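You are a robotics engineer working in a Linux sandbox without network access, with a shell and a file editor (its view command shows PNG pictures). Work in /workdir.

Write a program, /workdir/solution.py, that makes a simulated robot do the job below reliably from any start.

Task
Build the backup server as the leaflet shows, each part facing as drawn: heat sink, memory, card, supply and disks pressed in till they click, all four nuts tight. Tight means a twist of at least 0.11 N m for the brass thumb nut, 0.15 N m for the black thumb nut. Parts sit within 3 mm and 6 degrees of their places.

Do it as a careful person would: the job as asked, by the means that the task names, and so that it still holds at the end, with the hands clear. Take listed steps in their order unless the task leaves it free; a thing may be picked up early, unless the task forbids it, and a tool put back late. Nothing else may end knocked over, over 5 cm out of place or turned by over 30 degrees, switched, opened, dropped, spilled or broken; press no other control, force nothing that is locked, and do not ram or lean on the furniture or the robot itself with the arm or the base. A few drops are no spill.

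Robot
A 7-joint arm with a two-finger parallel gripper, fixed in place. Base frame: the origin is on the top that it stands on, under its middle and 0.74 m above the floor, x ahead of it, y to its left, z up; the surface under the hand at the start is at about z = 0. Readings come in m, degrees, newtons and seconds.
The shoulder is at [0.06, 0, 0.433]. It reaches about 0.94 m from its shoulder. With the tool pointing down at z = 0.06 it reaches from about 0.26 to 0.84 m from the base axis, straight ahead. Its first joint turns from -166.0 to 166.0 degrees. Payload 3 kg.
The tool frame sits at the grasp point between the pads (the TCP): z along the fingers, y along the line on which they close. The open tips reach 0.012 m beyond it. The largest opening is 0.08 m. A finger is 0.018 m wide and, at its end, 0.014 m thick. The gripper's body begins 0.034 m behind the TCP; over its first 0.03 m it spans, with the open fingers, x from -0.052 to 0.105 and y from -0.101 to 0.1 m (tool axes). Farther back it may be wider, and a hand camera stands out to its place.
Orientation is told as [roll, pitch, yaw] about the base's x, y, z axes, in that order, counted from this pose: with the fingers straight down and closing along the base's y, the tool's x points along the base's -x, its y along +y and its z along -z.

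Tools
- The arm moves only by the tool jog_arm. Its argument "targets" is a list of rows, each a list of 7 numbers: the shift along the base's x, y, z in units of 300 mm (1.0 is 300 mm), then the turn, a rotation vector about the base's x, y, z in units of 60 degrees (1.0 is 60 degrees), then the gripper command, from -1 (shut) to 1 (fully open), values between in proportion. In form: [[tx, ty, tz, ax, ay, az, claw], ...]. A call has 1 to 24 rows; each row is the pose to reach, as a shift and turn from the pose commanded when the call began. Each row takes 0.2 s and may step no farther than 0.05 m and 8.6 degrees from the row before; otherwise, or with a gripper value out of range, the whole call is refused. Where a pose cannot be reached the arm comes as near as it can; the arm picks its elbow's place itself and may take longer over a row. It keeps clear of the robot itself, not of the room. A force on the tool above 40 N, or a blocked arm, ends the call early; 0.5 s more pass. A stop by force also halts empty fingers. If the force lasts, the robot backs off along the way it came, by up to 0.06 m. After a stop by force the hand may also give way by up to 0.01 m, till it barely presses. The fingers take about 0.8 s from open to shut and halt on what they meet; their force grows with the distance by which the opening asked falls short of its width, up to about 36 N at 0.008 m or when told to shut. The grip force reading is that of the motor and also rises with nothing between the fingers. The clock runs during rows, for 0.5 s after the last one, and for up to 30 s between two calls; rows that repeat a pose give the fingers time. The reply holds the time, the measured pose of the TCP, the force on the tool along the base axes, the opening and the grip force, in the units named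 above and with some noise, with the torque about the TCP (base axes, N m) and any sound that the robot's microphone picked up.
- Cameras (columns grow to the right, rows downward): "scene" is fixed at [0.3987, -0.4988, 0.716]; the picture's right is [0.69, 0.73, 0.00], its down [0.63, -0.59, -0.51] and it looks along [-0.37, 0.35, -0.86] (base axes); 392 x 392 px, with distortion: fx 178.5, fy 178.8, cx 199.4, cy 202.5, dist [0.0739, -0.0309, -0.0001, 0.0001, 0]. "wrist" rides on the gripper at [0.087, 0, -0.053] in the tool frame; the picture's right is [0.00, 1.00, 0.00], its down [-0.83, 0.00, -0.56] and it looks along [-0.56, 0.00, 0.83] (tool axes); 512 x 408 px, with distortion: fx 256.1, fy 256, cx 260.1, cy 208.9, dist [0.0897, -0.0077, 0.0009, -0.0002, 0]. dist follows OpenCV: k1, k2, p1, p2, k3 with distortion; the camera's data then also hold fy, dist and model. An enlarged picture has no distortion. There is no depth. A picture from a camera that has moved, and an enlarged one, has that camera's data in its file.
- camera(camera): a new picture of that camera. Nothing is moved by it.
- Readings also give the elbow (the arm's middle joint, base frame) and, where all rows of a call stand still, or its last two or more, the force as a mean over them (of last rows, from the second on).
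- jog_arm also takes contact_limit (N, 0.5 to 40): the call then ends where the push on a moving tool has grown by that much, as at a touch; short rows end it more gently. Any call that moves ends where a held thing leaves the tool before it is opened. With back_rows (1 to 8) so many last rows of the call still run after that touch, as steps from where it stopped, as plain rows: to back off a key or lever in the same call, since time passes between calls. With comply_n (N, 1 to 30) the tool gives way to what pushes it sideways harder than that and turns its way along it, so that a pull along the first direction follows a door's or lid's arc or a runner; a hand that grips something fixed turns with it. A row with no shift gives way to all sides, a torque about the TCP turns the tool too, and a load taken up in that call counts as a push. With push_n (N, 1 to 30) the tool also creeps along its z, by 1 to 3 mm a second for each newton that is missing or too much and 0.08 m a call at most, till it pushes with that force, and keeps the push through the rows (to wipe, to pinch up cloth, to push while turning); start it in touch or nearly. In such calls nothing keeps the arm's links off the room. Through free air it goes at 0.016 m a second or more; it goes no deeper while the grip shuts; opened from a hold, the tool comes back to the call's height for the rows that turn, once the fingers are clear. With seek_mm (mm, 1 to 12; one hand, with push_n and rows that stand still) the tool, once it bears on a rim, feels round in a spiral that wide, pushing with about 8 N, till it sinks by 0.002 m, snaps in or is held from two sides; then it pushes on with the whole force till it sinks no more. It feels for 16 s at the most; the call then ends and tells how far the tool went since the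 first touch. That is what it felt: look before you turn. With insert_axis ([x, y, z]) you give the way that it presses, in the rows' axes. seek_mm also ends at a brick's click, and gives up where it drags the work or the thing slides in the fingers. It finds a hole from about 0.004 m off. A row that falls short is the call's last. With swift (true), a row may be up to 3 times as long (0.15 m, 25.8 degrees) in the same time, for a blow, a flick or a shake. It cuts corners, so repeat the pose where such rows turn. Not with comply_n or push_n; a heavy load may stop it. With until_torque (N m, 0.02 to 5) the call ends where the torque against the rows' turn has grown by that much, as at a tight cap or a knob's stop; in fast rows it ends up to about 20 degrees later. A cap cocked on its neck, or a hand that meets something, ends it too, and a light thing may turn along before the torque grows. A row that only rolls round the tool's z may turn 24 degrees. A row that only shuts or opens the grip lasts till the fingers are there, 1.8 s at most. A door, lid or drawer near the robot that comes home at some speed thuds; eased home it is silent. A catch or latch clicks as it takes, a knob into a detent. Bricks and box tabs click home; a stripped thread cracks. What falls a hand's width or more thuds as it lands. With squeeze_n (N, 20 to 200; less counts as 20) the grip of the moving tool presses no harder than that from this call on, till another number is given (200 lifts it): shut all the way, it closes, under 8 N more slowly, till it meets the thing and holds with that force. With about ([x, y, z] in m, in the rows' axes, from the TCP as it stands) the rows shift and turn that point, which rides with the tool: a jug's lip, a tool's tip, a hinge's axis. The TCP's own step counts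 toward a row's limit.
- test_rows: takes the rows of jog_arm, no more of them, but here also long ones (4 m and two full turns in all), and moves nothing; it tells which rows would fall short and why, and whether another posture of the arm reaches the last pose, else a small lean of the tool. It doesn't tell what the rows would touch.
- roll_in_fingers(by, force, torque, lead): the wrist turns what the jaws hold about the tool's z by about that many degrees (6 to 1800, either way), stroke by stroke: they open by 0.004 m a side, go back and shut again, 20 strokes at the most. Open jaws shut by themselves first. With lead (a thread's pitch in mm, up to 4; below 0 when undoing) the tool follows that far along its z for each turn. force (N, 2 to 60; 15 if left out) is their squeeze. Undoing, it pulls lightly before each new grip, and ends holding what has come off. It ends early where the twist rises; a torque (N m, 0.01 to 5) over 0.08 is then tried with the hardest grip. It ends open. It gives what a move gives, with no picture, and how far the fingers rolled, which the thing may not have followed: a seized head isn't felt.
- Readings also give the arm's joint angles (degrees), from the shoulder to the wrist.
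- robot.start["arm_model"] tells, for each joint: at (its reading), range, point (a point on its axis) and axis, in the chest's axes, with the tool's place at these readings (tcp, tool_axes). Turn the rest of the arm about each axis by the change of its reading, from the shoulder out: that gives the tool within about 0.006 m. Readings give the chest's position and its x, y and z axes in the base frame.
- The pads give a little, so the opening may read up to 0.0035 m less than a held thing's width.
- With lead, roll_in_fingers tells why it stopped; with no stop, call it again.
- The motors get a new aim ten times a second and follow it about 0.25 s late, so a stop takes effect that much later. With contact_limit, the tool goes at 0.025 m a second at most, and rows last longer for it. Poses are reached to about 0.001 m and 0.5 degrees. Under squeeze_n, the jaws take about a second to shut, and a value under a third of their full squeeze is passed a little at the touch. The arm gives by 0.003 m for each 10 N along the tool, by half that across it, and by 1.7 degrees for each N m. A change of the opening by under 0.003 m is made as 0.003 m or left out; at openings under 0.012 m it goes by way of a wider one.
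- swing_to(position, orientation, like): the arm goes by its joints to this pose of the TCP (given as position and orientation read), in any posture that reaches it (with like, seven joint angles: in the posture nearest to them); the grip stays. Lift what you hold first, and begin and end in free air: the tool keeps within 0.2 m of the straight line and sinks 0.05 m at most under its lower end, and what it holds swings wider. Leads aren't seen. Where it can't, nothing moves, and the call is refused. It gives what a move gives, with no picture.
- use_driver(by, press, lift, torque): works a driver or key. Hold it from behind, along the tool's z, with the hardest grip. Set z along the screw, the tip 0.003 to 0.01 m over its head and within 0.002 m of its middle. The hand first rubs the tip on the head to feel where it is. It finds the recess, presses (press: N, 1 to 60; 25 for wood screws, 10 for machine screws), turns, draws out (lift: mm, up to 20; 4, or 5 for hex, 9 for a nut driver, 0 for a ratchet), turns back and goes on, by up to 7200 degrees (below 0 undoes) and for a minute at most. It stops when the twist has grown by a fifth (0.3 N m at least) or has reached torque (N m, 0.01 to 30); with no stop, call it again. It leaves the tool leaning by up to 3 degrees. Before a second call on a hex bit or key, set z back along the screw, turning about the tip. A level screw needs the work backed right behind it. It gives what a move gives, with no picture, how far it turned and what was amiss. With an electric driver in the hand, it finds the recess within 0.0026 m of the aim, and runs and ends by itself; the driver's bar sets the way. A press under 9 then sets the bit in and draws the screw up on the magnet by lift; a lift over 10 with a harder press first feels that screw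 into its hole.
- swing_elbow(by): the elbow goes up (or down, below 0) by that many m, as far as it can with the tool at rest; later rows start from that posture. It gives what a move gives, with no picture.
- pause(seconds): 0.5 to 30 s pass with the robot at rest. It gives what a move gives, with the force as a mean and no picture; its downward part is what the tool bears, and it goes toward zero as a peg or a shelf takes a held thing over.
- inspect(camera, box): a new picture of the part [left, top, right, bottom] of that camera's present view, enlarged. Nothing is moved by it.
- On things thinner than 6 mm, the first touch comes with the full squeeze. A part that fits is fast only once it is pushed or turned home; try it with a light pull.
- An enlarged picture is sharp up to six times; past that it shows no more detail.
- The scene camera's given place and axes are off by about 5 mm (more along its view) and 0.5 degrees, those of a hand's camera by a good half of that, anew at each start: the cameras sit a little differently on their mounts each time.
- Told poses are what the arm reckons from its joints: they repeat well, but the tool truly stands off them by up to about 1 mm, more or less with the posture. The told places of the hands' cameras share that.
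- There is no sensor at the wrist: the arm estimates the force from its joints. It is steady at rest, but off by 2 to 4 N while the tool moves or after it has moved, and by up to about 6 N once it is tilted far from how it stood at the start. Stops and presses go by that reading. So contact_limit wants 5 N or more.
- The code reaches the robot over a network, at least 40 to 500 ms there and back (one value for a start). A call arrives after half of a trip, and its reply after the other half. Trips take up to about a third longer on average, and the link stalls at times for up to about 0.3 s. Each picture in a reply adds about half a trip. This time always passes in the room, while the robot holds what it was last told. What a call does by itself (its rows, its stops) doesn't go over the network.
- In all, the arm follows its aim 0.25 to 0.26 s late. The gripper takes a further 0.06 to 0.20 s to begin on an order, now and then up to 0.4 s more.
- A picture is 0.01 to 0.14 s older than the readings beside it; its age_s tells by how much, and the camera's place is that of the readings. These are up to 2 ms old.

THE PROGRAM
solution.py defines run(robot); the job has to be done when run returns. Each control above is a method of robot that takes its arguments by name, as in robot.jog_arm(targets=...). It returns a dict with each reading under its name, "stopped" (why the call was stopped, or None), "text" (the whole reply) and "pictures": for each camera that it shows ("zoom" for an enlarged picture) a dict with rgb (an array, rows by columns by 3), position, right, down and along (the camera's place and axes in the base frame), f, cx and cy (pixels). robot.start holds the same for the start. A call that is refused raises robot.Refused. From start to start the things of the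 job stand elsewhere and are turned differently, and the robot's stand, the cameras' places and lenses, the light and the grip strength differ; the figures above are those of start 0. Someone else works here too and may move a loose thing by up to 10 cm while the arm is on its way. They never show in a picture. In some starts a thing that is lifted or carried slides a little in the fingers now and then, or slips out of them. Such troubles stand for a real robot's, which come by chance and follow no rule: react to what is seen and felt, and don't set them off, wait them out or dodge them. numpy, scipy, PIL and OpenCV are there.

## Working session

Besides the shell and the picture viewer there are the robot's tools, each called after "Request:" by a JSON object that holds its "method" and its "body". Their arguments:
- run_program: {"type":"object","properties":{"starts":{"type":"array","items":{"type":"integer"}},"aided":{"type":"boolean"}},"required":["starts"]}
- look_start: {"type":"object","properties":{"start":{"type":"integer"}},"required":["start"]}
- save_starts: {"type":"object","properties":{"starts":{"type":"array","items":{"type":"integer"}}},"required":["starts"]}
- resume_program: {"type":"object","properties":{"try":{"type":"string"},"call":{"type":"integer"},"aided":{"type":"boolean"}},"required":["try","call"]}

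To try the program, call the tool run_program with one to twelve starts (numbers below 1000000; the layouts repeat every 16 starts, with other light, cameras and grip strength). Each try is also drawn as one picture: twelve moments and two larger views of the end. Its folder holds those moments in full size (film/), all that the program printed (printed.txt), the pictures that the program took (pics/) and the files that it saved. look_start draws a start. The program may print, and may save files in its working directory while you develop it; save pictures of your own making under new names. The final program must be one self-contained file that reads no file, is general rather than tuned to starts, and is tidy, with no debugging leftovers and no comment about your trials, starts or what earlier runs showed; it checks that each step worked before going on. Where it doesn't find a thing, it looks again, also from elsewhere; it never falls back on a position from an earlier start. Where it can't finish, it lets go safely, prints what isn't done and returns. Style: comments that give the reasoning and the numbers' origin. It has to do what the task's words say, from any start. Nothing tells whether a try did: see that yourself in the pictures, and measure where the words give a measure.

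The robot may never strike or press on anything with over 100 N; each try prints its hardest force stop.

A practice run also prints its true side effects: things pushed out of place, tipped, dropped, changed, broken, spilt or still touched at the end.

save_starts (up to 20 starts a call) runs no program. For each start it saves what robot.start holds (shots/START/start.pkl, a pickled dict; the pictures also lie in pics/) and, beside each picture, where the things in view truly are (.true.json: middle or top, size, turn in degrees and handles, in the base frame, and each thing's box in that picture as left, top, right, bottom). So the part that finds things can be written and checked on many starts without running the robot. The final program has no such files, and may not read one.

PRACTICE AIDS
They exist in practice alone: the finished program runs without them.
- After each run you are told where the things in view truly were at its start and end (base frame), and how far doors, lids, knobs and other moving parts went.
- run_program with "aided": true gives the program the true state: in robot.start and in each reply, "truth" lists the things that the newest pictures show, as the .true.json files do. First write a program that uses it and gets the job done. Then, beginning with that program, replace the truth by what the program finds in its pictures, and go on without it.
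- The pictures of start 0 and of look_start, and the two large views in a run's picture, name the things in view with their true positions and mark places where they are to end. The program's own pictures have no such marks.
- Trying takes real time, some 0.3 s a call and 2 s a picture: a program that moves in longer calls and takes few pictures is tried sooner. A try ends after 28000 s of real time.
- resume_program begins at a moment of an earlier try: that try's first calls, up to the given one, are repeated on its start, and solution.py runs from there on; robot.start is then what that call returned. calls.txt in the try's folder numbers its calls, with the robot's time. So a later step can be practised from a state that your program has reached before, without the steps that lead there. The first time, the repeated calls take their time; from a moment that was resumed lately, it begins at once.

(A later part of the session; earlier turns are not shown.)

```bash
cd /workdir; cat dev/l.sh; for s in 5 6; do echo "=== $s"; grep -E "^(STEP|DROP|FAILED|TROUBLE)" runs/038_start$s/log.txt | cut -c1-150 | head -60; done
```

```text
#!/bin/bash
# shows log and trace of a run (default: newest); b = brief log
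cd /workdir; r=${2:-$(ls runs | tail -1)}; echo $r
case $1 in l) cut -c1-200 runs/$r/log.txt;; t) cut -c1-400 runs/$r/trace.txt;;
b) sed -n '/== checkpoint s/,$p;' runs/$r/log.txt | grep -v "^    " | sed 's/np.float64//g' | cut -c1-190;; esac
=== 5
STEP 0 mainboard False 32
STEP 8 power supply True 13
DROP 143 [ 188.2 -297.3  176.7]
TROUBLE 144 forced drop
STEP 11 blue disk True 13
DROP 234 [ 428.5 -413.   202.7]
TROUBLE 235 forced drop
TROUBLE 269 the fingers met something beside the blue disk
STEP 12 orange disk True 23
DROP 410 [ 380.2 -389.7  267.2]
TROUBLE 411 forced drop
STEP 13 blue disk True 11
DROP 516 [ 346.6 -379.8  176.4]
TROUBLE 517 forced drop
STEP 14 blue disk True 27
STEP 15 orange disk True 18
FAILED 15 the orange disk is not to be found
STEP 16 blue disk True 5
DROP 931 [ 436.8 -292.5  146.5]
TROUBLE 932 forced drop
STEP 17 clamp bar True 13
DROP 1013 [ 442.7 -471.3  173.9]
TROUBLE 1014 forced drop
STEP 18 black thumb nut False 18
TROUBLE 1120 the arm stopped on its way: stopped in row 2: the force on the tool passed its limit at 61 N (the readings are from after the stop); the 
TROUBLE 1129 the arm stopped on its way: stopped in row 2: the force on the tool passed its limit at 48 N (the readings are from after the stop); the 
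TROUBLE 1142 the fingers met something beside the black thumb nut
STEP 19 black thumb nut True 20
DROP 1205 [ 348.8 -307.9  186.3]
TROUBLE 1206 forced drop
TROUBLE 1252 the fingers met something beside the black thumb nut
TROUBLE 1275 the black thumb nut is no longer where it was
TROUBLE 1643 no grip suits the black thumb nut
TROUBLE 1643 no grip suits the black thumb nut
TROUBLE 1643 no grip suits the black thumb nut
FAILED 19 gave up on the black thumb nut
=== 6
STEP 0 mainboard True 11
DROP 168 [355.8 455.6 100.4]
TROUBLE 169 forced drop
STEP 8 power supply False 9
STEP 11 blue disk False 24
STEP 12 orange disk True 12
DROP 343 [ 344.1 -174.2  184.5]
TROUBLE 344 forced drop
STEP 13 blue disk True 7
DROP 438 [ 389.8 -174.9  143.1]
TROUBLE 439 forced drop
STEP 14 blue disk True 23
DROP 536 [344.3 -48.6 222.9]
TROUBLE 537 forced drop
TROUBLE 616 the part slipped out of the fingers
FAILED 14 the blue disk is not to be found
STEP 15 orange disk True 10
DROP 1026 [ 390.3 -275.2  176.3]
TROUBLE 1027 forced drop
STEP 16 blue disk False 33
TROUBLE 1463 the blue disk does not come down where it should
STEP 17 clamp bar True 31
DROP 1607 [312.7 -22.4 177. ]
TROUBLE 1608 forced drop
FAILED 17 the clamp bar is not to be found
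```

```bash
cd /workdir && cat src/45_scene.py
```

```text
# ---------------------------------------------------------------------------------------------------------------------
# The scene: what lies where
# ---------------------------------------------------------------------------------------------------------------------

MAT, STAND = 8 * MM, 16 * MM  # heights of the mats, and of the processor's stand on one
TABLE = Boxes.of([(-1000, 1000, -1000, 1000, -100, 0)])
# Before anything is known: the tallest part is 131 mm, and the leaflet stands somewhere beyond half a metre.
ANY_PART = Boxes.of([(-1000, 1000, -1000, 1000, -100, 140)])
UNKNOWN_ROOM = Boxes.join([ANY_PART] + [Boxes.of([(500, 1000, -200, 200, 0, 270)]).placed(at(0, 0, 0, a)) for a in (-70, -35, 0, 35)])
# Places to look down from, in the chassis' frame (mm): over the mats at its two ends, then farther afield.
LOOKOUTS = [(320, -90), (290, 100), (-300, 70), (-330, -130), (-430, 40), (-200, -60), (0, -20), (200, 20), (400, 130),
            (500, -180), (200, -260), (-200, -260), (-500, -180)]
SURVEY_HEIGHT = 0.36


class Thing:
    def __init__(self, kind, pose):
        self.kind, self.pose = kind, pose
        self.fitted = False  # True once it is built in
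        self.level = None  # the height of what it was set down on
        self.views = []  # close pictures from several sides, kept while it lies as it fell
        self.attempts = 0  # at fetching it

    @property
    def hull(self):
        return self.kind.hull.placed(self.pose)

    @property
    def middle(self):
        return self.pose @ self.kind.shape.middle

    @property
    def lowest(self):
        hull = self.hull
        return (hull.centres[:, 2] - (abs(hull.axes[:, 2]) * hull.halves).sum(1)).min()

    def flattened(self):
        """The same part turned about its middle till it lies level, and which of its axes is then upright."""
        up = np.argmax(abs(self.pose.R[2]))
        upward = self.pose.R[:, up] * np.sign(self.pose.R[2, up])
        turn = Rotation.align_vectors([Z], [upward])[0].as_matrix() @ self.pose.R
        return Thing(self.kind, Pose(self.middle - turn @ self.kind.shape.middle, turn)), np.arange(3) == up

    def gap_to(self, boxes):
        return self.kind.hull.gaps(self.pose.t[None], self.pose.R[None], boxes)[0]

    def overlaps(self, other):
        """Whether two parts reach into each other by more than errors of measuring explain."""
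        return self.gap_to(other.hull) < (-0.002 if other.kind is self.kind else -0.005)


def grid(centre, radius, step):
    line = np.arange(-radius, radius + step, step)
    spots = np.stack(np.meshgrid(line, line), -1).reshape(-1, 2)
    return spots[norm(spots) <= radius] + centre[:2]


class Scene:
    """Takes pictures with the wrist camera and keeps track of the things that they show."""

    def __init__(self, arm):
        self.arm = arm
        self.lens = arm.robot.start["pictures"]["wrist"]
        self.camera = arm.pose.inv @ View(self.lens, Pose()).told  # in the tool frame
        self.mount, self.white = Pose(), None
        self.chassis = self.leaflet = None
        self.things, self.fixtures, self.lost, self.sketches = [], [], [], {}
        self.mat_spots = []  # where the pictures showed the mats' colour

    def obstacles(self, *without):
        if self.leaflet is None:
            return UNKNOWN_ROOM
        return Boxes.join([TABLE, self.leaflet.hull] + [t.hull for t in self.things + self.fixtures if t not in without])

    def screens(self):
        hand, plate = (Shape([(c, h + 0.001, False, None) for c, h in zip(boxes.centres, boxes.halves)])
                       for boxes in (fingers(self.arm.width), PLATE))
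        sheet = [(LEAFLET_SHEET, self.leaflet.pose @ LEAFLET_SLOPE)] if self.leaflet else []
        return [(hand, self.arm.pose), (plate, Pose())] + sheet + [(t.kind.shape, t.pose) for t in self.things + self.fixtures]

    def shoot(self, box):
        picture = self.arm.robot.inspect(camera="wrist", box=[int(round(b)) for b in box])["pictures"]["zoom"]
        return View(picture, self.mount, self.screens(), self.white)

    def wide(self):
        return self.shoot([0, 0, *self.lens["rgb"].shape[1::-1]])

    def quarters(self):
        half = np.array(self.lens["rgb"].shape[1::-1]) // 2
        return [self.shoot([*(corner * half), *((corner + 1) * half)]) for corner in np.array([[0, 0], [1, 0], [0, 1], [1, 1]])]

    def close_up(self, points, margin, sought=None):
        """A picture enlarged as far as it still takes in these points with a margin (m); sharp up to six times."""
        local = (self.arm.pose @ self.camera @ self.mount).inv @ points
        depth = np.maximum(local[:, 2:], 0.02)
        flat = local[:, :2] / depth
        pixels = flat * (1 + self.lens["dist"][0] * np.minimum(norm(flat), 1.3) ** 2)[:, None] * self.lens["f"]
        size = np.array(self.lens["rgb"].shape[1::-1])
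        low, high = (np.clip(pick(pixels + side * margin / depth * self.lens["f"], 0) + (self.lens["cx"], self.lens["cy"]), 0, size)
                     for pick, side in ((np.min, -1), (np.max, 1)))
        extent = size * max(((high - low) / size).max(), 1 / 6)
        corner = np.clip((low + high - extent) / 2, 0, size - extent)
        view = self.shoot([*corner, *(corner + extent)])
        # The part that is sought may have moved, so it hides nothing at its old place.
        view.screens = [(shape, pose) for shape, pose in view.screens if not sought or pose is not sought.pose]
        return view

    def go_look(self, target, distance, slant=0, unlike=None):
        """Brings the camera's axis onto a point, by the easiest yaw, and no nearer than is safe. Returns whether it
        got there. The way of looking differs by 22 degrees or more from `unlike`, if that is given."""
        clearance = Clearance(Boxes.join([self.obstacles(), ANY_PART]), self.arm.opening)
        ahead = math.degrees(math.atan2(target[1], target[0]))
        tilt = math.degrees(math.acos(self.camera.R[2, 2]))
        for turn in (0, 35, -35, 70, -70, 110, -110, 180):
            R = tool_turn(ahead + turn, tilt - slant)
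            if unlike is not None and R @ self.camera.R[:, 2] @ unit(unlike) > math.cos(math.radians(22)):
                continue
            poses = [Pose(target - R @ (self.camera @ (d * Z)), R) for d in distance + np.arange(0, 0.13, 0.02)]
            poses = list(itertools.compress(poses, clearance.are_open(*clearance.gaps(*stack(poses)))))[:1]
            if poses and clearance.joint_room(poses) > 4 and self.arm.travel(poses, clearance):
                return True
        return False

    def sketch(self, kind, rest):
        if (kind, rest) not in self.sketches:
            self.sketches[kind, rest] = Sketch(kind.shape, kind.colour_in(rest), RESTS[rest])
        return self.sketches[kind, rest]

    def tint(self, kind, pose, views):
        """The share of a part's most telling colour that the pictures show where it should be."""
        sketch = self.sketch(kind, kind.rest_at(pose))
        points = sketch.rest.inv @ sketch.groups[1][0]
        values = []
        for view in views:
            maps, stride = view.clues(2)
            pixels = view.project(pose @ points[view.in_sight(kind.shape, pose, points)])
            values += list(maps[(*(np.rint(pixels[:, ::-1]).astype(int) // stride).T, sketch.key_layer)])
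        return np.sum(values, dtype=float) / 255 / (len(values) + 3)

    def measure(self, kind, guess, views, spread, pivot=None):
        """A part's pose near a guess, and how sure that is, from 0 to 1."""
        views = [v for v in views if v.shows(v.project(guess @ kind.shape.middle), -0.5 * kind.shape.radius * v.f / 0.3)] or views
        pose, share = fit(kind.shape, guess, views, spread, pivot)
        return pose, share * min(1, 0.3 + 1.2 * self.tint(kind, pose, views))

    def candidates(self, kind, views, spots, fallen):
        """Where the pictures may show a part of this kind: (sureness, pose), best first."""
        found = []
        heights = np.arange(0, 0.07, 0.02) if fallen else [0, MAT] + [STAND] * (kind is PROCESSOR)
        for rest in kind.rests if fallen else kind.usual_rests:
            sketch = self.sketch(kind, rest)
            period = 360 if "on" in rest.split() else kind.period
            places = np.reshape(sketch.search(views, spots, heights, period, 2 * kind.count + 2, fallen), (-1, 6))
            for place, rating in zip(places, sketch.rate(places, views, 0.002, 120, fallen)):
                if rating > 0.45:
                    tip = 1.5 if rest == "upright" and not fallen else 6
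                    pose, sureness = self.measure(kind, sketch.pose(place), views, (1.5, 1.5, 2.5, tip, tip, 3))
                    likely = self.likelihood(Thing(kind, pose)) if fallen else 1
                    found.append((math.sqrt(sureness * rating) * likely, pose))
        return sorted(found, key=lambda entry: -entry[0])

    def find_chassis(self):
        """Looks ahead and to both sides till it sees the chassis; returns its pose and the pictures."""
        views = []
        for bearing in (0, -35, 35, -70, 70):
            if self.go_look(rot(2, bearing) @ [0.35, 0, 0], 0.42):
                views.append(self.wide())
                if self.chassis is None:
                    self.white = table_grey(views)
                for view in views:
                    view.white, view.screens = self.white, view.screens[:2]
                sketch = self.sketch(CHASSIS, "upright")
                places = sketch.search(views, lambda step: grid(np.array([0.3, 0]), 0.3, step), [0], 360, 3)
                found = [fit(CHASSIS.shape, sketch.pose(p), views[-1:], (4, 4, 3, 0.4, 0.4, 1)) for p in places]
                pose, share = max(found, key=lambda entry: entry[1], default=(None, 0))
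                LOG("chassis", [round(f[1], 2) for f in found])
                if share > (0.45 if self.chassis is None else 0.35):  # later on, parts hide much of it
                    return pose, views
        raise Trouble("the chassis is not to be seen")

    def move_build(self, change):
        for thing in self.things:
            if thing.fitted:
                thing.pose = (change @ thing.pose).squared()

    def set_up(self):
        """Finds the chassis, learns from it how the camera is mounted, and finds the leaflet behind it."""
        self.arm.set_opening(0)
        pose, views = self.find_chassis()
        # Rolling the hand on the spot shows the camera's place about the tool's axis.
        bearing = math.degrees(math.atan2(pose.t[1], pose.t[0]))
        for yaw in (-85, -10, 65, 140):
            tool = Pose(rot(2, bearing) @ [0.375, 0, 0.26], tool_turn(bearing + yaw))
            if self.arm.travel([tool], Clearance(UNKNOWN_ROOM, 0)):
                views.append(self.wide())
        self.mount, pose = calibrate(CHASSIS.shape, pose, views)
        self.chassis = Thing(CHASSIS, pose)
        self.chassis.fitted = True
        self.things.append(self.chassis)
        for view in views:
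            view.camera = view.told @ self.mount
            view.screens.append((CHASSIS.shape, pose))
        found = [fit(LEAFLET.shape, pose @ at(x, y, 0), views, (20, 5, 0.3, 0.1, 0.1, 3))
                 for x in (-40, 0, 40) for y in range(135, 250, 12)]
        place, share = max(found, key=lambda entry: entry[1])
        LOG("mount", self.mount.t / MM, turn_between(np.eye(3), self.mount.R), "chassis", pose.t / MM, pose.yaw,
            "leaflet", (pose.inv @ place).t / MM, (pose.inv @ place).yaw, sorted(round(f[1], 2) for f in found)[::-4])
        # A leaflet that was not made out is taken to stand as near as it can.
        self.leaflet = Thing(LEAFLET, place if share > 0.4 else pose @ at(0, 135, 0))

    def missing(self):
        return [kind for kind in KINDS if sum(thing.kind is kind for thing in self.things) < kind.count]

    def free_spots(self, centre, radius, fallen):
        """A function that gives, for a grid step, the spots to try around a point; only a fallen part lies on others."""
        taken = Boxes.join([t.hull for t in self.things if not fallen] + [LEAFLET_GROUND.placed(self.leaflet.pose)])

        def spots(step):
            places = grid(centre, radius, step)
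            offsets = np.pad(places[:, None] - taken.centres[:, :2], ((0, 0), (0, 0), (0, 1)))
            return places[(abs(np.einsum("kji,nkj->nki", taken.axes, offsets)) > taken.halves + 0.004).any(2).all(1)]
        return spots

    def has_room(self, thing):
        others = [other for other in self.things + [self.leaflet] if other is not thing]
        return thing.lowest > -0.006 and not any(map(thing.overlaps, others))

    def likelihood(self, thing):
        """Whether a part can lie like this: 0 inside something else, 1 if its middle is over what it touches.
        Between these is a part that seems to hang in the air, for it may lie on something unknown."""
        if not self.has_room(thing) or thing.gap_to(self.obstacles(thing)) > 0.02:
            return 0
        points = thing.hull.lattice(0.004)
        touching = points[self.obstacles(thing).distances(points) < 0.004, :2].astype(np.float32)
        is_borne = len(touching) and cv2.pointPolygonTest(cv2.convexHull(touching), tuple(thing.middle[:2]), True) > -0.004
        return 1 if is_borne else 0.85

    def levels(self, thing):
        """The heights at which a loose part may rest: table, mat or stand, or the top of something below it."""
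        if thing.level is not None:
            return [thing.level]
        others = Boxes.join([other.hull for other in self.things + self.fixtures if other is not thing])
        offsets = np.einsum("kji,kj->ki", others.axes, (thing.middle - others.centres) * [1, 1, 0])
        tops = others.centres[:, 2] + (abs(others.axes[:, 2]) * others.halves).sum(1)
        below = (abs(offsets) < others.halves + 0.003).all(1) & (abs(tops - thing.lowest) < 0.012)
        return np.unique(np.round([0, MAT] + [STAND] * (thing.kind is PROCESSOR) + list(tops[below]), 4))

    def examine(self, thing, views):
        """Corrects a loose part's pose from close pictures; returns how sure that is."""
        kind, found, levels = thing.kind, [], self.levels(thing)
        for guess in [thing.pose] + [thing.pose @ at(0, 0, 0, 180)] * (kind.period == 360):
            for spread, doubt in (((4, 4, 5, 12, 12, 6), 0.14), ((2.5, 2.5, 3, 2, 2, 3), 0.1)):
                free, sureness = self.measure(kind, guess, views, spread)
                found.append((sureness - doubt / len(views) ** 2, sureness, free))
            # One picture tells distance and slant poorly. If the part may well lie flat at a known level, it does.
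            for start, level in itertools.product((guess, free), levels):
                flat, upright = Thing(kind, start).flattened()
                sight = flat.middle - views[-1].camera.t
                spread = np.r_[np.where(upright, 0.2, 2), np.where(upright, 2.5, 0.05)]
                pose, sureness = self.measure(kind, flat.pose.shifted(sight * (level - flat.lowest) / sight[2]), views, spread)
                found.append((sureness, sureness, pose))
        _, sureness, pose = max(found, key=lambda entry: entry[0])
        LOG("  examine", [view.name for view in views], kind.name, [round(float(f[1]), 2) for f in found], pose.t / MM, round(pose.yaw), round(pose.tilt, 1))
        if kind.period == 0:  # a round part's spin is free: on its side its y is taken to be level, else it is kept
            on_side = abs(pose.R[2, 2]) < 0.85
            pose = pose @ at(0, 0, 0, math.degrees(math.atan2(pose.R[2, 1], pose.R[2, 0])) if on_side
                             else -(thing.pose.inv @ pose).yaw)
        if sureness > 0.45:
            thing.pose = pose
        return sureness

    def refresh(self, thing):
        """Measures a loose part anew from close by; returns whether it is still about there."""
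        view = self.close_up(thing.pose @ thing.kind.shape.corners, 0.012, thing)
        if thing.views and self.examine(thing, thing.views + [view]) > 0.45:
            if self.measure(thing.kind, thing.pose, [view], [0.3] * 6)[1] > 0.45:  # the older pictures still hold
                return True
        return self.examine(thing, [view]) > 0.45

    def look_again(self, thing):
        """Looks at a loose part from farther off, in case glare or a poor angle hid it."""
        return any(self.go_look(thing.middle, 0.25, slant) and self.refresh(thing) for slant in (35, 5))

    def lose(self, thing):
        self.things.remove(thing)
        self.lost.append(thing)

    def loose(self, kind):
        return [thing for thing in self.things if thing.kind is kind and not thing.fitted]

    def lookouts(self):
        return [self.chassis.pose @ (np.array([x, y, 0]) * MM) for x, y in LOOKOUTS]

    def scan(self, centre):
        """Looks for the missing parts from where the camera is, and checks each in an enlarged picture."""
        views = self.quarters()
        self.note_mats(views, centre)
        for kind in KINDS:
            known, tried = -1, []
            while kind in self.missing() and known < len(self.things):  # one find may bring out another behind it
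                known = len(self.things)
                for promise, guess in self.candidates(kind, views, self.free_spots(centre, 0.25, False), False):
                    thing = Thing(kind, guess)
                    if (promise < 0.45 or kind not in self.missing() or not self.has_room(thing) or len(tried) > 9
                            or any(norm(middle - thing.middle) < 0.004 for middle in tried)):
                        continue
                    tried.append(thing.middle)
                    view = self.close_up(thing.pose @ kind.shape.corners, 0.01)
                    sureness = self.examine(thing, [view]) * view.cover(kind.shape, thing.pose) ** 0.5
                    LOG("  %s %s %.2f" % (view.name, thing.kind.name, sureness), (thing.middle / MM).round(), round(thing.pose.yaw), round(thing.pose.tilt), self.has_room(thing))
                    if sureness > 0.5 and sureness * promise > 0.36 and self.has_room(thing) and thing.lowest < STAND + 0.006:
                        self.things.append(thing)
                        for view in views:
                            view.screens.append((kind.shape, thing.pose))

    def note_mats(self, views, centre):
        spots = np.pad(grid(centre, 0.3, 0.003), ((0, 0), (0, 1)), constant_values=MAT)
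        for view in views:
            pixels = view.project(spots)
            u, v = pixels[view.shows(pixels)].astype(int).T
            self.mat_spots.append(spots[view.shows(pixels)][view.clues(1)[0][v, u, LAYERS["mat"]] > 200])

    def add_fixtures(self):
        """Takes in the two mats, as the largest patches of their colour, and the holders of the parts on them."""
        cell, floor_plan = 0.004, np.zeros((500, 500), np.uint8)
        floor_plan[tuple((np.concatenate(self.mat_spots)[:, 1::-1] / cell + 250).astype(int).clip(0, 499).T)] = 1
        floor_plan = cv2.morphologyEx(floor_plan, cv2.MORPH_OPEN, np.ones((4, 4), np.uint8))
        floor_plan = cv2.morphologyEx(floor_plan, cv2.MORPH_CLOSE, np.ones((3, 3), np.uint8))
        patches = cv2.findContours(floor_plan, cv2.RETR_EXTERNAL, cv2.CHAIN_APPROX_SIMPLE)[0]
        for patch in sorted(patches, key=cv2.contourArea)[-2:]:
            middle, size, yaw = map(np.array, cv2.minAreaRect(patch))
            pose = Pose([*(middle - 249.5) * cell, 0], rot(2, yaw))
            self.fixtures.append(Thing(fixture(*size * cell / MM, (0, MAT / MM)), pose))
        for thing in self.things:
            if thing.kind in HOLDERS and thing.pose.tilt < 5:
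                holder = Thing(HOLDERS[thing.kind], thing.flattened()[0].pose)
                if abs(holder.lowest - MAT) < 0.003:
                    self.fixtures.append(holder)

    def survey(self):
        """Looks over the table, from more and more places, till no part is missing."""
        for target in self.lookouts():
            if self.missing() and self.go_look(target, SURVEY_HEIGHT):
                self.scan(target)
        self.add_fixtures()

    def look_from_two_sides(self, target, distance, shoot):
        """Pictures from two directions, which together tell how high things lie."""
        views = []
        for slant in (12, 25, 35, 5):
            sight = target - views[0].camera.t if views else None
            if self.go_look(target, distance, slant, sight):
                views += [view.play_down_known() for view in shoot()]
                if sight is not None:
                    break
        return views

    def search_around(self, kind, centre, tried):
        """Looks for a part that may lie any way up, tilted or on top of others; `tried` lists the false hunches."""
        views, most = self.look_from_two_sides(centre, 0.33, self.quarters), len(tried) + 3
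        for promise, guess in self.candidates(kind, views, self.free_spots(centre, 0.2, True), True):
            hunch = Thing(kind, guess)
            if promise < 0.45 or len(tried) == most or any(norm(middle - hunch.middle) < 0.012 for middle in tried):
                continue
            tried.append(hunch.middle)
            LOG(" hunch", views[0].name, kind.name, promise, (hunch.middle / MM).round(), round(guess.yaw), round(guess.tilt))
            closer = self.look_from_two_sides(hunch.middle, 0.22, lambda: [self.close_up(guess @ kind.shape.corners, 0.018)])
            for sureness, pose in self.candidates(kind, closer, lambda step: grid(hunch.middle, 0.018, step), True)[:3]:
                thing = Thing(kind, pose)
                LOG("  closer", closer[0].name, len(closer), sureness, (thing.middle / MM).round(), round(pose.yaw), round(pose.tilt), self.has_room(thing))
                if sureness > 0.55 and self.examine(thing, closer) > 0.5 and self.has_room(thing):
                    thing.views = closer
                    self.things.append(thing)
                    return

    def find_again(self, kind):
        """Looks for a missing part round where it was last seen. If it is needed now, the search goes on all over."""
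        self.arm.set_opening(0)
        near = [thing.middle * [1, 1, 0] for thing in self.lost if thing.kind is kind][-1:]
        farther, tried = sorted(self.lookouts(), key=lambda target: sum(norm(target - spot) for spot in near)), []
        for target in near + farther[:2 if self.loose(kind) else None]:
            if kind in self.missing():
                self.search_around(kind, target, tried)
        if not self.loose(kind):
            raise Lost("the " + kind.name + " is not to be found")
```

```bash
cd /workdir && cat src/50_handling.py
```

```text
# ---------------------------------------------------------------------------------------------------------------------
# Handling: picking a part up and bringing it to its place
# ---------------------------------------------------------------------------------------------------------------------

# Where each part is gripped: a point in its frame (mm), the closing line's yaw (0 is along y) and its width there (mm).
# The tips reach 6 mm past the point, which keeps them clear of the rims and neighbours at the part's place.
DISK_HOLDS = [((18, 0, 108), 90, 29.4), ((0, 0, 88), 90, 69.7)]
HOLDS = {BOARD: [((*CHIPSET, 12), 0, 22), ((*CHIPSET, 22.5), 90, 22)],
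         BRASS_NUT: [((0, 0, 17), 0, 17.5)],
         PROCESSOR: [((0, 0, 7.8), yaw, 33.8) for yaw in (0, 90)],
         HEAT_SINK: [((0, 0, 23), yaw, 46) for yaw in (0, 90)],
         MEMORY: [((0, 0, 21), 90, 68)],
         CARD: [((0, -12, 36), 90, 13.8), ((0, 0, 35), 0, 44)],
         SUPPLY: [((0, 0, 27), 0, 43.3)],
         FAN: [((0, 0, 40), 90, 15), ((0, 0, 39), 0, 50)],
         DISKS["blue"]: DISK_HOLDS, DISKS["orange"]: DISK_HOLDS,
         BAR: [((0, 0, 8), 90, 16)],
         BLACK_NUT: [((0, 0, 16), 0, 22.5)]}
PAD_POINT = 6 * MM  # beyond the TCP
# Close to the robot's foot only narrow ranges of lean fit, so the small leans come in fine steps.
LEANS = sorted({*range(-132, 133, 12), *range(-52, 53, 4)})
ROUGH_LEANS = (0, 12, -12, 20, -20, 30, 38, 42, -36, 52, -52, 66)
ROUGH_DEPTHS = np.array([17, 14, 12, 10, 8.5, 7, 6, 5, 4, 3, 2]) * MM  # below the part's top; the deepest clear one counts
WIDEST = 0.073  # what the fingers can take with some play
PLAY, RELEASE = 9 * MM, 5 * MM  # the fingers open this much wider than the part, to take it and to let it go
HOVER = 12 * MM  # a part is lined up this far above where it first meets its seat
BACK = Pose(-0.05 * Z)  # drawn back like this from a grip, the camera has a good view of the part
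TOUCH = 7  # N; the force reading wanders by up to 4 N while the arm moves
MAT_LEVEL = Boxes.of([(-1000, 1000, -1000, 1000, -100, MAT / MM)])
CARRY_FLOOR = Boxes.of([(-1000, 1000, -1000, 1000, -100, 50)])  # room for a low thing that someone has moved


class Grip:
    """The tool's pose in a part's frame, and the width there. The opening may read less than that by `give`."""

    def __init__(self, tool, width, cost=0.0, give=0.0045, square=None):
        self.tool, self.width, self.cost, self.give = tool, width, cost, give
        self.square = square  # for a rough grip: the tool's pose if the pads turn the part square to them

    def opening(self, play):
        return min(self.width + play, FULL_OPENING)


def grips(kind):
    """All grips on a kind of part, the straight and deep ones first."""
    found = []
    for rank, (point, yaw, width) in enumerate(HOLDS[kind]):
        for turn, lean, back in itertools.product(range(0, 360, 180 if kind.period else 15), LEANS, (0, 1.5, 3, 4.5)):
            tool = Pose(np.array(point) * MM, tool_turn(yaw + turn, lean)) @ Pose(-(PAD_POINT + back * MM) * Z)
            bite = kind.shape.high[2] - min((tool @ (np.array([x, 0, 12]) * MM))[2] for x in (-9, 9))
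            if abs(lean) > 45 or bite > 0.0035:  # how far the deeper corner of a tip gets below the part's top
                found.append(Grip(tool, width * MM, 0.2 * rank + 0.15 * back + 0.8 * bool(lean) + abs(lean) / 60))
    room = HAND.gaps(*stack([grip.tool for grip in found]), kind.hull)
    return sorted((grip for grip, gap in zip(found, room) if gap > 0.002), key=lambda grip: grip.cost)


def rough_grips(thing, obstacles):
    """Grips from above on a part however it lies, good enough to move it or to turn it over."""
    kind, R, found = thing.kind, thing.pose.R, []
    up = np.argmax(abs(R[2]))
    first, upward = np.eye(3)[(up + 1) % 3], np.eye(3)[up] * np.sign(R[2, up])
    is_round = kind.period == 0 and up == 2
    for turn in range(0, 360, 15 if is_round else 90):
        # In the part's frame: along the pads, along the closing line, and up.
        axes = np.stack([first, np.cross(upward, first), upward], 1) @ rot(2, turn)
        low, high = np.array([kind.shape.extent(axis) for axis in axes.T]).T
        size, roll = high - low, math.degrees(math.asin(R[2] @ axes[:, 1]))
        # Where room is short the hand may come askew, or level over a part that slants.
        skews = [0 * Z] + [angle * Z for angle in (15, -15, 30, -30) if not is_round] + [-roll * X] * (3 < abs(roll) < 25)
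        for skew, lean, aside in itertools.product(skews, ROUGH_LEANS, (0, -0.27, 0.27)):
            angle = math.radians(norm(skew))
            width = size[1] / math.cos(angle) + min(0.018, size[0 if skew[2] else 2]) * math.tan(angle)
            if width > WIDEST:
                continue
            # The tips' lowest corner goes to some depth, and the middle of what the pads then cover goes on the spot.
            turned, corner = tool_turn(0, lean), np.array([-9 * np.sign(lean), 0, 12]) * MM
            inwards, sunk = turned @ (PAD_POINT * Z - corner), size[1] / 2 * abs(math.sin(math.radians(skew[0])))
            depths = ROUGH_DEPTHS[ROUGH_DEPTHS < size[2] + 0.004]
            spot = (low + high) / 2 + aside * size * X
            tips = spot - np.minimum(1, np.minimum(depths, size[2]) / 2 / inwards[2])[:, None] * inwards
            tips[:, 2] = high[2] - depths - sunk
            squares = [Pose(R=axes) @ Pose(tip - turned @ corner, turned) for tip in tips]
            tools = [nudged(Pose(), Pose(axes @ spot, axes), np.r_[0, 0, 0, skew]) @ square for square in squares]
            clear = fingers(min(width + PLAY, FULL_OPENING)).gaps(*stack([thing.pose @ t for t in tools]), obstacles, 0.003)
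            i = np.argmax(clear > 0.0012)
            if clear[i] > 0.0012 and HAND.gaps(*stack([tools[i]]), kind.hull)[0] > 0.002:
                shallow = max(0, 1 - depths[i] / min(size[2] - 0.001, 0.01))
                cost = 1.8 + abs(lean) / 60 + 1.5 * abs(aside) + 2 * shallow + norm(skew) ** 0.5 / 4
                found.append(Grip(tools[i], width, cost, width - 0.6 * size[1], squares[i]))
    return found


def quarter_turns(kind, turn):
    """How many turns about a closing line bring a part upright from a rest. Upside down counts as the worst."""
    up = np.argmax(abs(turn[2]))
    if up == 2:
        return 0 if turn[2, 2] > 0 else 3
    return 1 if (kind.shape.high - kind.shape.low)[1 - up] < WIDEST else 2


def alike(kind, pose):
    """All poses in which a part looks as it does in this one."""
    return [pose @ at(0, 0, 0, yaw) for yaw in range(0, 360, kind.period or 15)]


class Handler:
    def __init__(self, scene):
        self.scene, self.arm = scene, scene.arm
        self.held = self.grip = self.taken = None  # `taken` is the tool's pose on the part when it last moved there
        self.grips = {kind: grips(kind) for kind in KINDS}
        self.rough = None, []  # the pose that rough grips were last worked out for, and those grips
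        self.bench = None  # the place that the mainboard came from: flat, free and easy to reach
        self.intent, self.failures = None, []  # the tool's pose that is being worked at, and those that did not work out

    def rough_grips(self, thing):
        if self.rough[0] is not thing.pose:
            # The ground that a part lies on counts, even where no mat is known.
            ground = Boxes.of([span(thing.middle / MM, 120, 120, -50, min(thing.lowest, MAT) / MM - 0.3)])
            self.rough = thing.pose, rough_grips(thing, Boxes.join([self.scene.obstacles(thing), ground]))
        return self.rough[1]

    def ease(self, tool, clearance, rise=0.05):
        """How comfortably the tool gets to a pose and away again: up to 2, and below 0 where it cannot."""
        if tool.R[2, 2] > -0.35 or clearance.to_things([tool]) < 0.001 or HAND.gaps(*stack([tool]), MAT_LEVEL)[0] < 0.002:
            return -1
        above, back = tool.shifted(rise * Z), tool @ BACK
        way = line(tool, above) + line(tool, back)
        gap = min(clearance.to_things(way), 0.5 * clearance.to_body(way) + 0.001)
        room = clearance.joint_room([tool, above]) if gap > 0.001 else 0
        failed = sum(math.exp(-(norm(turn_between(other.R, tool.R)) / 12) ** 2)
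                     for other in self.failures if norm(other.t - tool.t) < 0.02)
        return (min(gap / 0.006, 1) + min(room / 12, 1)) * 0.35 ** failed if room > 2 else -1

    def is_reached(self, tools, hover, clearance):
        """The costly checks: a way in to these poses, and the arm's own word where they are close to its body."""
        way = next(clearance.ways_out([hover, *tools]), None)
        nearer = [tool.shifted(0.002 * unit((SHOULDER - tool.t) * [1, 1, 0])) for tool in tools]
        return way is not None and all(clearance.to_body([tool]) > 0.015 or self.arm.can_reach(tool, clearance.opening)
                                       for tool in nearer + line(hover, way[0], 0.03))

    def choose(self, thing, goals, entry, roughly):
        """The best grip with the best of the goals for it, or None if no grip suits both the part and a goal."""
        obstacles, known = self.scene.obstacles(thing), {}
        options = sorted(self.grips[thing.kind] + (self.rough_grips(thing) if roughly else []), key=lambda grip: grip.cost)
        # A part that looks the same when turned round is still best left facing as it came.
        goal_costs = [norm(turn_between(thing.pose.R, goal.R)) / (150 if thing.kind.period else 900) for goal in goals]

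        def key(tool, opening):
            return tuple(np.round(np.r_[tool.t * 200, tool.R.ravel() * 5, opening * 100], 1) + 0)

        def ease(tool, opening, rise):
            if key(tool, opening) not in known:
                known[key(tool, opening)] = self.ease(tool, Clearance(obstacles, opening), rise)
            return known[key(tool, opening)]

        def holds_up(grip, tool, play, hover):
            clearance = self.travelling(thing, grip, grip.opening(play))
            if not self.is_reached([tool], tool.shifted(hover * Z), clearance):
                known[key(tool, clearance.opening)] = -1
            return known[key(tool, clearance.opening)] > 0

        for _ in range(25):
            best, choice = -math.inf, None
            for grip in options:
                if 6 - grip.cost - min(goal_costs) < best:
                    break
                tool = thing.pose @ grip.tool
                here = ease(tool, grip.opening(PLAY), 0.05)
                merit = here - grip.cost - norm(turn_between(self.arm.aim.R, tool.R)) / 900
                for goal, cost in zip(goals, goal_costs) if here > 0 else ():
                    there = ease(goal @ grip.tool, grip.opening(RELEASE), entry + 0.03) if merit + 4 - cost > best else -1
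                    if there > 0 and merit + 2 * there - cost > best:
                        best, choice = merit + 2 * there - cost, (grip, goal)
            if not choice:
                return None
            grip, goal = choice
            LOG("choose", thing.kind.name, best, "cost", grip.cost, "width", grip.width / MM, "lean", round(math.degrees(math.asin(0.999999 * grip.tool.R[2, 0]))), "yaw", round(Pose(R=goal.R @ grip.tool.R @ DOWN).yaw), len(known))
            if (holds_up(grip, thing.pose @ grip.tool, PLAY, 0.02)
                    and holds_up(grip, goal @ grip.tool, RELEASE, entry + HOVER)):
                return choice
        return None

    def travelling(self, *carrying):
        """The clearance for longer moves, as things are now or with a given thing, grip and opening."""
        thing, grip, opening = carrying or (self.held, self.grip, self.arm.opening)
        load = thing and thing.kind.hull.placed(grip.tool.inv)
        return Clearance(Boxes.join([self.scene.obstacles(thing), CARRY_FLOOR]), opening, load)

    def rise(self):
        self.arm.rise(self.travelling())

    def come_over(self, hover, *onward):
        """Travels to open air near a pose and comes in to it, in a posture that can go on through further poses."""
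        self.intent, clearance = onward[0], self.travelling()
        for above, outside in itertools.islice(clearance.ways_out([hover, *onward]), 3):
            if self.arm.travel([outside, above, hover, *onward], clearance):
                break
        else:
            raise Hindered("found no clear way to " + np.array2string(hover.t, precision=3))
        if not self.held:
            self.arm.go(above, hover)
            return
        self.arm.go(above)
        # The part may have slid down in the fingers on its way, and then it touches early.
        if self.arm.follow([hover], step=0.005, contact_limit=TOUCH):
            self.arm.go(self.arm.aim.shifted(min(HOVER, above.t[2] - self.arm.aim.t[2]) * Z))

    def pick(self, thing, goals, entry, roughly=False):
        """Picks a part up with a grip that also suits one of the goals; returns that goal, or None if no grip does."""
        arm, scene, kind = self.arm, self.scene, thing.kind
        seen_from_afar = False
        for _ in range(4):
            choice = self.choose(thing, goals, entry, roughly)
            if not choice:
                return None
            grip, goal = choice
            arm.set_opening(grip.opening(PLAY))
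            planned = thing.pose @ grip.tool
            self.come_over(planned @ BACK, planned)
            if not scene.refresh(thing) and not seen_from_afar:
                seen_from_afar = scene.look_again(thing)
                if not seen_from_afar:
                    scene.lose(thing)
                    raise Trouble("the " + kind.name + " is no longer where it was")
                continue
            tool = thing.pose @ grip.tool
            LOG("pick", kind.name, "off plan", (tool.t - planned.t) / MM, turn_between(planned.R, tool.R))
            if (norm(tool.t - planned.t) < 0.01 and norm(turn_between(planned.R, tool.R)) < 8
                    and self.ease(tool.shifted(0.001 * Z), Clearance(scene.obstacles(thing), arm.opening)) > 0):
                break
            self.rise()
        else:
            raise Hindered("the " + kind.name + " is not seen the same way twice")
        arm.settle(tool @ Pose(-0.02 * Z))
        # A part that lies flat offers so little that the tips go down till they touch the ground.
        to_ground = 0.003 * Z * (grip.square is not None and thing.middle[2] - thing.lowest < 0.004)
        stopped = arm.shift(tool.t - arm.pose.t - to_ground, step=0.004, contact_limit=TOUCH)
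        if stopped and norm(tool.t - arm.pose.t) > 0.003:
            self.back_off()
            raise Hindered("the fingers met something beside the " + kind.name)
        arm.set_opening(0)
        LOG("  gripped", arm.width / MM, (arm.pose.t - tool.t) / MM)
        if not -grip.give < arm.width - grip.width < 0.003:
            arm.set_opening(grip.opening(PLAY))
            self.back_off()
            raise Hindered("the fingers did not close on the " + kind.name)
        self.bench = self.bench or thing.flattened()[0].pose
        self.held, self.taken, arm.has_lost_load = thing, thing.pose.inv @ arm.pose, False
        self.grip = Grip(self.taken, grip.width if grip.square is None else arm.width + 0.001)
        thing.level, thing.views = None, []
        arm.go(arm.aim.shifted(0.025 * Z), step=0.006)
        self.check_load()
        if grip.square is not None:  # the pads may have turned the part square to them, or part of the way
            view = scene.close_up(self.held_pose() @ kind.shape.corners, 0.018, thing)
            guesses = [arm.pose @ (self.taken @ Pose().towards(grip.tool.inv @ grip.square, share)).inv for share in (0, 0.5, 1)]
            found = [scene.measure(kind, guess, [view], (1.5, 1, 1.5, 3, 3, 3), self.taken @ Pose(PAD_POINT * Z)) for guess in guesses]
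            pose, sureness = max(found, key=lambda entry: entry[1])
            LOG("  rough", view.name, [round(float(f[1]), 2) for f in found], (self.held_pose().inv @ pose).t / MM, turn_between(self.held_pose().R, pose.R))
            if sureness > 0.4:
                self.grip.tool = self.taken = pose.inv @ arm.pose
        self.rise()
        return goal

    def held_pose(self):
        return self.arm.pose @ self.grip.tool.inv

    def has_dropped(self):
        return self.held is not None and (self.arm.has_lost_load
                                          or self.arm.width < min(self.grip.width - 0.006, self.grip.width / 2))

    def check_load(self):
        if self.has_dropped():
            raise Trouble("the " + self.held.kind.name + " slipped out")

    def look_at_load(self, in_doubt=False):
        """Measures how the part sits in the fingers now; returns whether it could."""
        self.check_load()
        thing, kind, pads = self.held, self.held.kind, self.taken @ Pose(PAD_POINT * Z)
        before = thing.pose = self.arm.pose @ self.taken.inv
        view = self.scene.close_up(before @ kind.shape.corners, 0.018, thing)
        pose, sureness = self.scene.measure(kind, before, [view], (0.7, 0.7, 0.5, 0.7, 0.8, 1.1), pads)
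        LOG("  load", view.name, sureness, (before.inv @ pose).t / MM, turn_between(np.eye(3), (before.inv @ pose).R))
        # Between the pads a part can only slide in their plane (mm) and turn about the closing line.
        slides = itertools.product((0, -6, 6), (0, 5, 10, 15, 20, -5), (0, -10, 10, -20, 20))
        to_beat, in_sight = sureness + 0.06, view.cover(kind.shape, before) + 0.01
        for x, z, turn in slides if in_doubt or sureness < 0.58 else [(0, 0, 0)]:
            guess = nudged(before, pads, np.array([x * MM, 0, z * MM, 0, turn, 0]))
            slid, share = self.scene.measure(kind, guess, [view], (3, 1.2, 3, 1.5, 5, 2.5), pads)
            merit = share * min(1, 0.1 + view.cover(kind.shape, slid) / in_sight) - 0.002 * norm(slid.t - before.t) / MM
            if merit > max(to_beat, 0.4):
                pose, sureness, to_beat, self.taken = slid, share, merit, slid.inv @ self.arm.pose
                LOG("  slid", sureness, (before.inv @ pose).t / MM, turn_between(np.eye(3), (before.inv @ pose).R))
        if sureness > 0.35:
            thing.pose, self.grip = pose, Grip(pose.inv @ self.arm.pose, self.grip.width)
        return sureness > 0.35

    def ease_with_load(self, goals, entry):
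        """The goal that suits the present grip best, and its ease."""
        clearance = Clearance(self.scene.obstacles(self.held), self.grip.opening(RELEASE))
        return max(((self.ease(goal @ self.grip.tool, clearance, entry + 0.03), goal) for goal in goals),
                   key=lambda option: option[0], default=(-1, None))

    def feel_in(self, goal):
        """Lets a part that stands on a rim feel for its hole; returns how far it then stays above a pose."""
        self.arm.run_rows([self.arm.aim] * 4, push_n=9, seek_mm=4, insert_axis=[0, 0, -1])
        LOG("  felt", (self.held_pose().t - goal.t) / MM, self.arm.force, self.arm.reply["text"][-230:].replace("\n", " "))
        self.check_load()
        return (self.held_pose().t - goal.t)[2]

    def lower(self, goal, beyond):
        """Lowers the held part till it touches or is a little beyond a pose; returns how far it stays above that."""
        way = (self.held_pose().t - goal.t)[2] + beyond
        self.arm.shift(-way * Z, step=0.002 if way < 0.035 else 0.004, contact_limit=TOUCH)
        self.check_load()
        LOG("  lowered", (self.held_pose().t - goal.t) / MM, self.arm.force)
        return (self.held_pose().t - goal.t)[2]

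    def back_off(self):
        """Draws the hand back along the fingers, as far as it goes."""
        if not self.arm.follow([self.arm.aim @ Pose(-0.02 * Z)], 0.005):
            self.arm.follow([self.arm.aim @ BACK @ Pose(0.02 * Z)])

    def release(self):
        self.held.pose = self.held_pose()
        self.held = None
        self.arm.set_opening(self.grip.opening(RELEASE))
        self.back_off()

    def set_down(self, goal, entry):
        """Sets the held part down for a new grip; `entry` is the depth of the holder there, if any."""
        thing, tool = self.held, goal @ self.grip.tool
        self.come_over(tool.shifted((entry + HOVER) * Z), tool)
        self.look_at_load()
        self.arm.settle((goal @ self.grip.tool).shifted((entry + 0.006) * Z), self.grip.tool.inv.t)
        short = self.lower(goal, 0.004)
        if entry and short > 0.004:
            short = self.feel_in(goal)
        if short > (0.004 if entry else 0.008):
            self.arm.shift(HOVER * Z, step=0.005)
            raise Hindered("the " + thing.kind.name + " does not come down where it should")
        self.release()
        thing.level = Thing(thing.kind, goal).lowest
        self.rise()

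    def stopovers(self, thing):
        """Where to set a part down for a better grip, as poses and their entry: righted if possible, else as it lies."""
        kind, scene = thing.kind, self.scene
        others = [other for other in scene.things if other is not thing]

        def free(poses):
            taken = Boxes.join([other.hull for other in others + scene.fixtures if other.kind is not HOLDERS.get(kind)])
            return list(itertools.compress(poses, kind.hull.gaps(*stack([p.shifted(0.004 * Z) for p in poses]), taken) > 0.002))

        holders = [pose for holder in scene.fixtures if holder.kind is HOLDERS.get(kind) for pose in alike(kind, holder.pose)]
        if holders:
            yield free(holders), HOLDERS[kind].shape.high[2]
        # With a small part, the hand turned on its side only clears the table if the part rests on something tall.
        tops = [other.pose @ (other.kind.shape.high * Z) for other in others
                if other.kind in (SUPPLY, HEAT_SINK) and other.pose.tilt < 8 and kind.shape.radius < 0.04]
        spots = [self.bench @ (x * X) for x in (0, 0.04, -0.04) if self.bench]
        spots = [spot for spot in spots if all(norm((other.middle - spot)[:2]) > 0.04 for other in others)][:1]
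        lying, thin = thing.flattened()[0].pose.R, kind in (MEMORY, CARD)  # thin parts do not stand on an edge
        turns = [RESTS[rest] for rest in kind.rests
                 if quarter_turns(kind, RESTS[rest]) < quarter_turns(kind, lying) and not thin]
        turns = sorted(turns, key=lambda turn: quarter_turns(kind, turn)) + [lying] * bool(not thin or abs(lying[2, 2]) < 0.5)
        for turn, point in itertools.product(turns, tops + spots if thin else spots + tops):
            resting = [Thing(kind, Pose(R=rot(2, yaw) @ turn)) for yaw in range(0, 360, 15)]
            yield free([part.pose.shifted(point - [*part.middle[:2], part.lowest]) for part in resting]), 0

    def put_back(self):
        """Gets rid of the held part: at a stopover, or else right below the hand."""
        self.held.pose = self.held_pose()
        for poses, entry in self.stopovers(self.held):
            ease, goal = self.ease_with_load(poses, entry)
            if ease > 0:
                try:
                    return self.set_down(goal, entry)
                except Hindered:
                    self.check_load()
        self.rise()
        self.arm.shift(-self.arm.pose.t * Z, step=0.004, contact_limit=TOUCH)
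        self.release()
        self.rise()

    def fetch(self, thing, goals, entry):
        """Gets a part into the fingers in a grip that suits one of the goals, setting it down in between if need be."""
        visited = []
        for _ in range(5):
            goal = self.pick(thing, goals, entry)
            if goal:
                return goal
            visited.append(Thing(thing.kind, thing.pose))
            for poses, depth in self.stopovers(thing):
                poses = [pose for pose in poses if not any(
                    norm(pose @ thing.kind.shape.middle - before.middle) < 0.01
                    and norm(turn_between(pose.R, before.pose.R)) < 55 for before in visited)]
                stopover = poses and self.pick(thing, poses, depth, True)
                if stopover:
                    self.set_down(stopover, depth)
                    break
            else:
                break
        raise Trouble("no grip suits the " + thing.kind.name)
```

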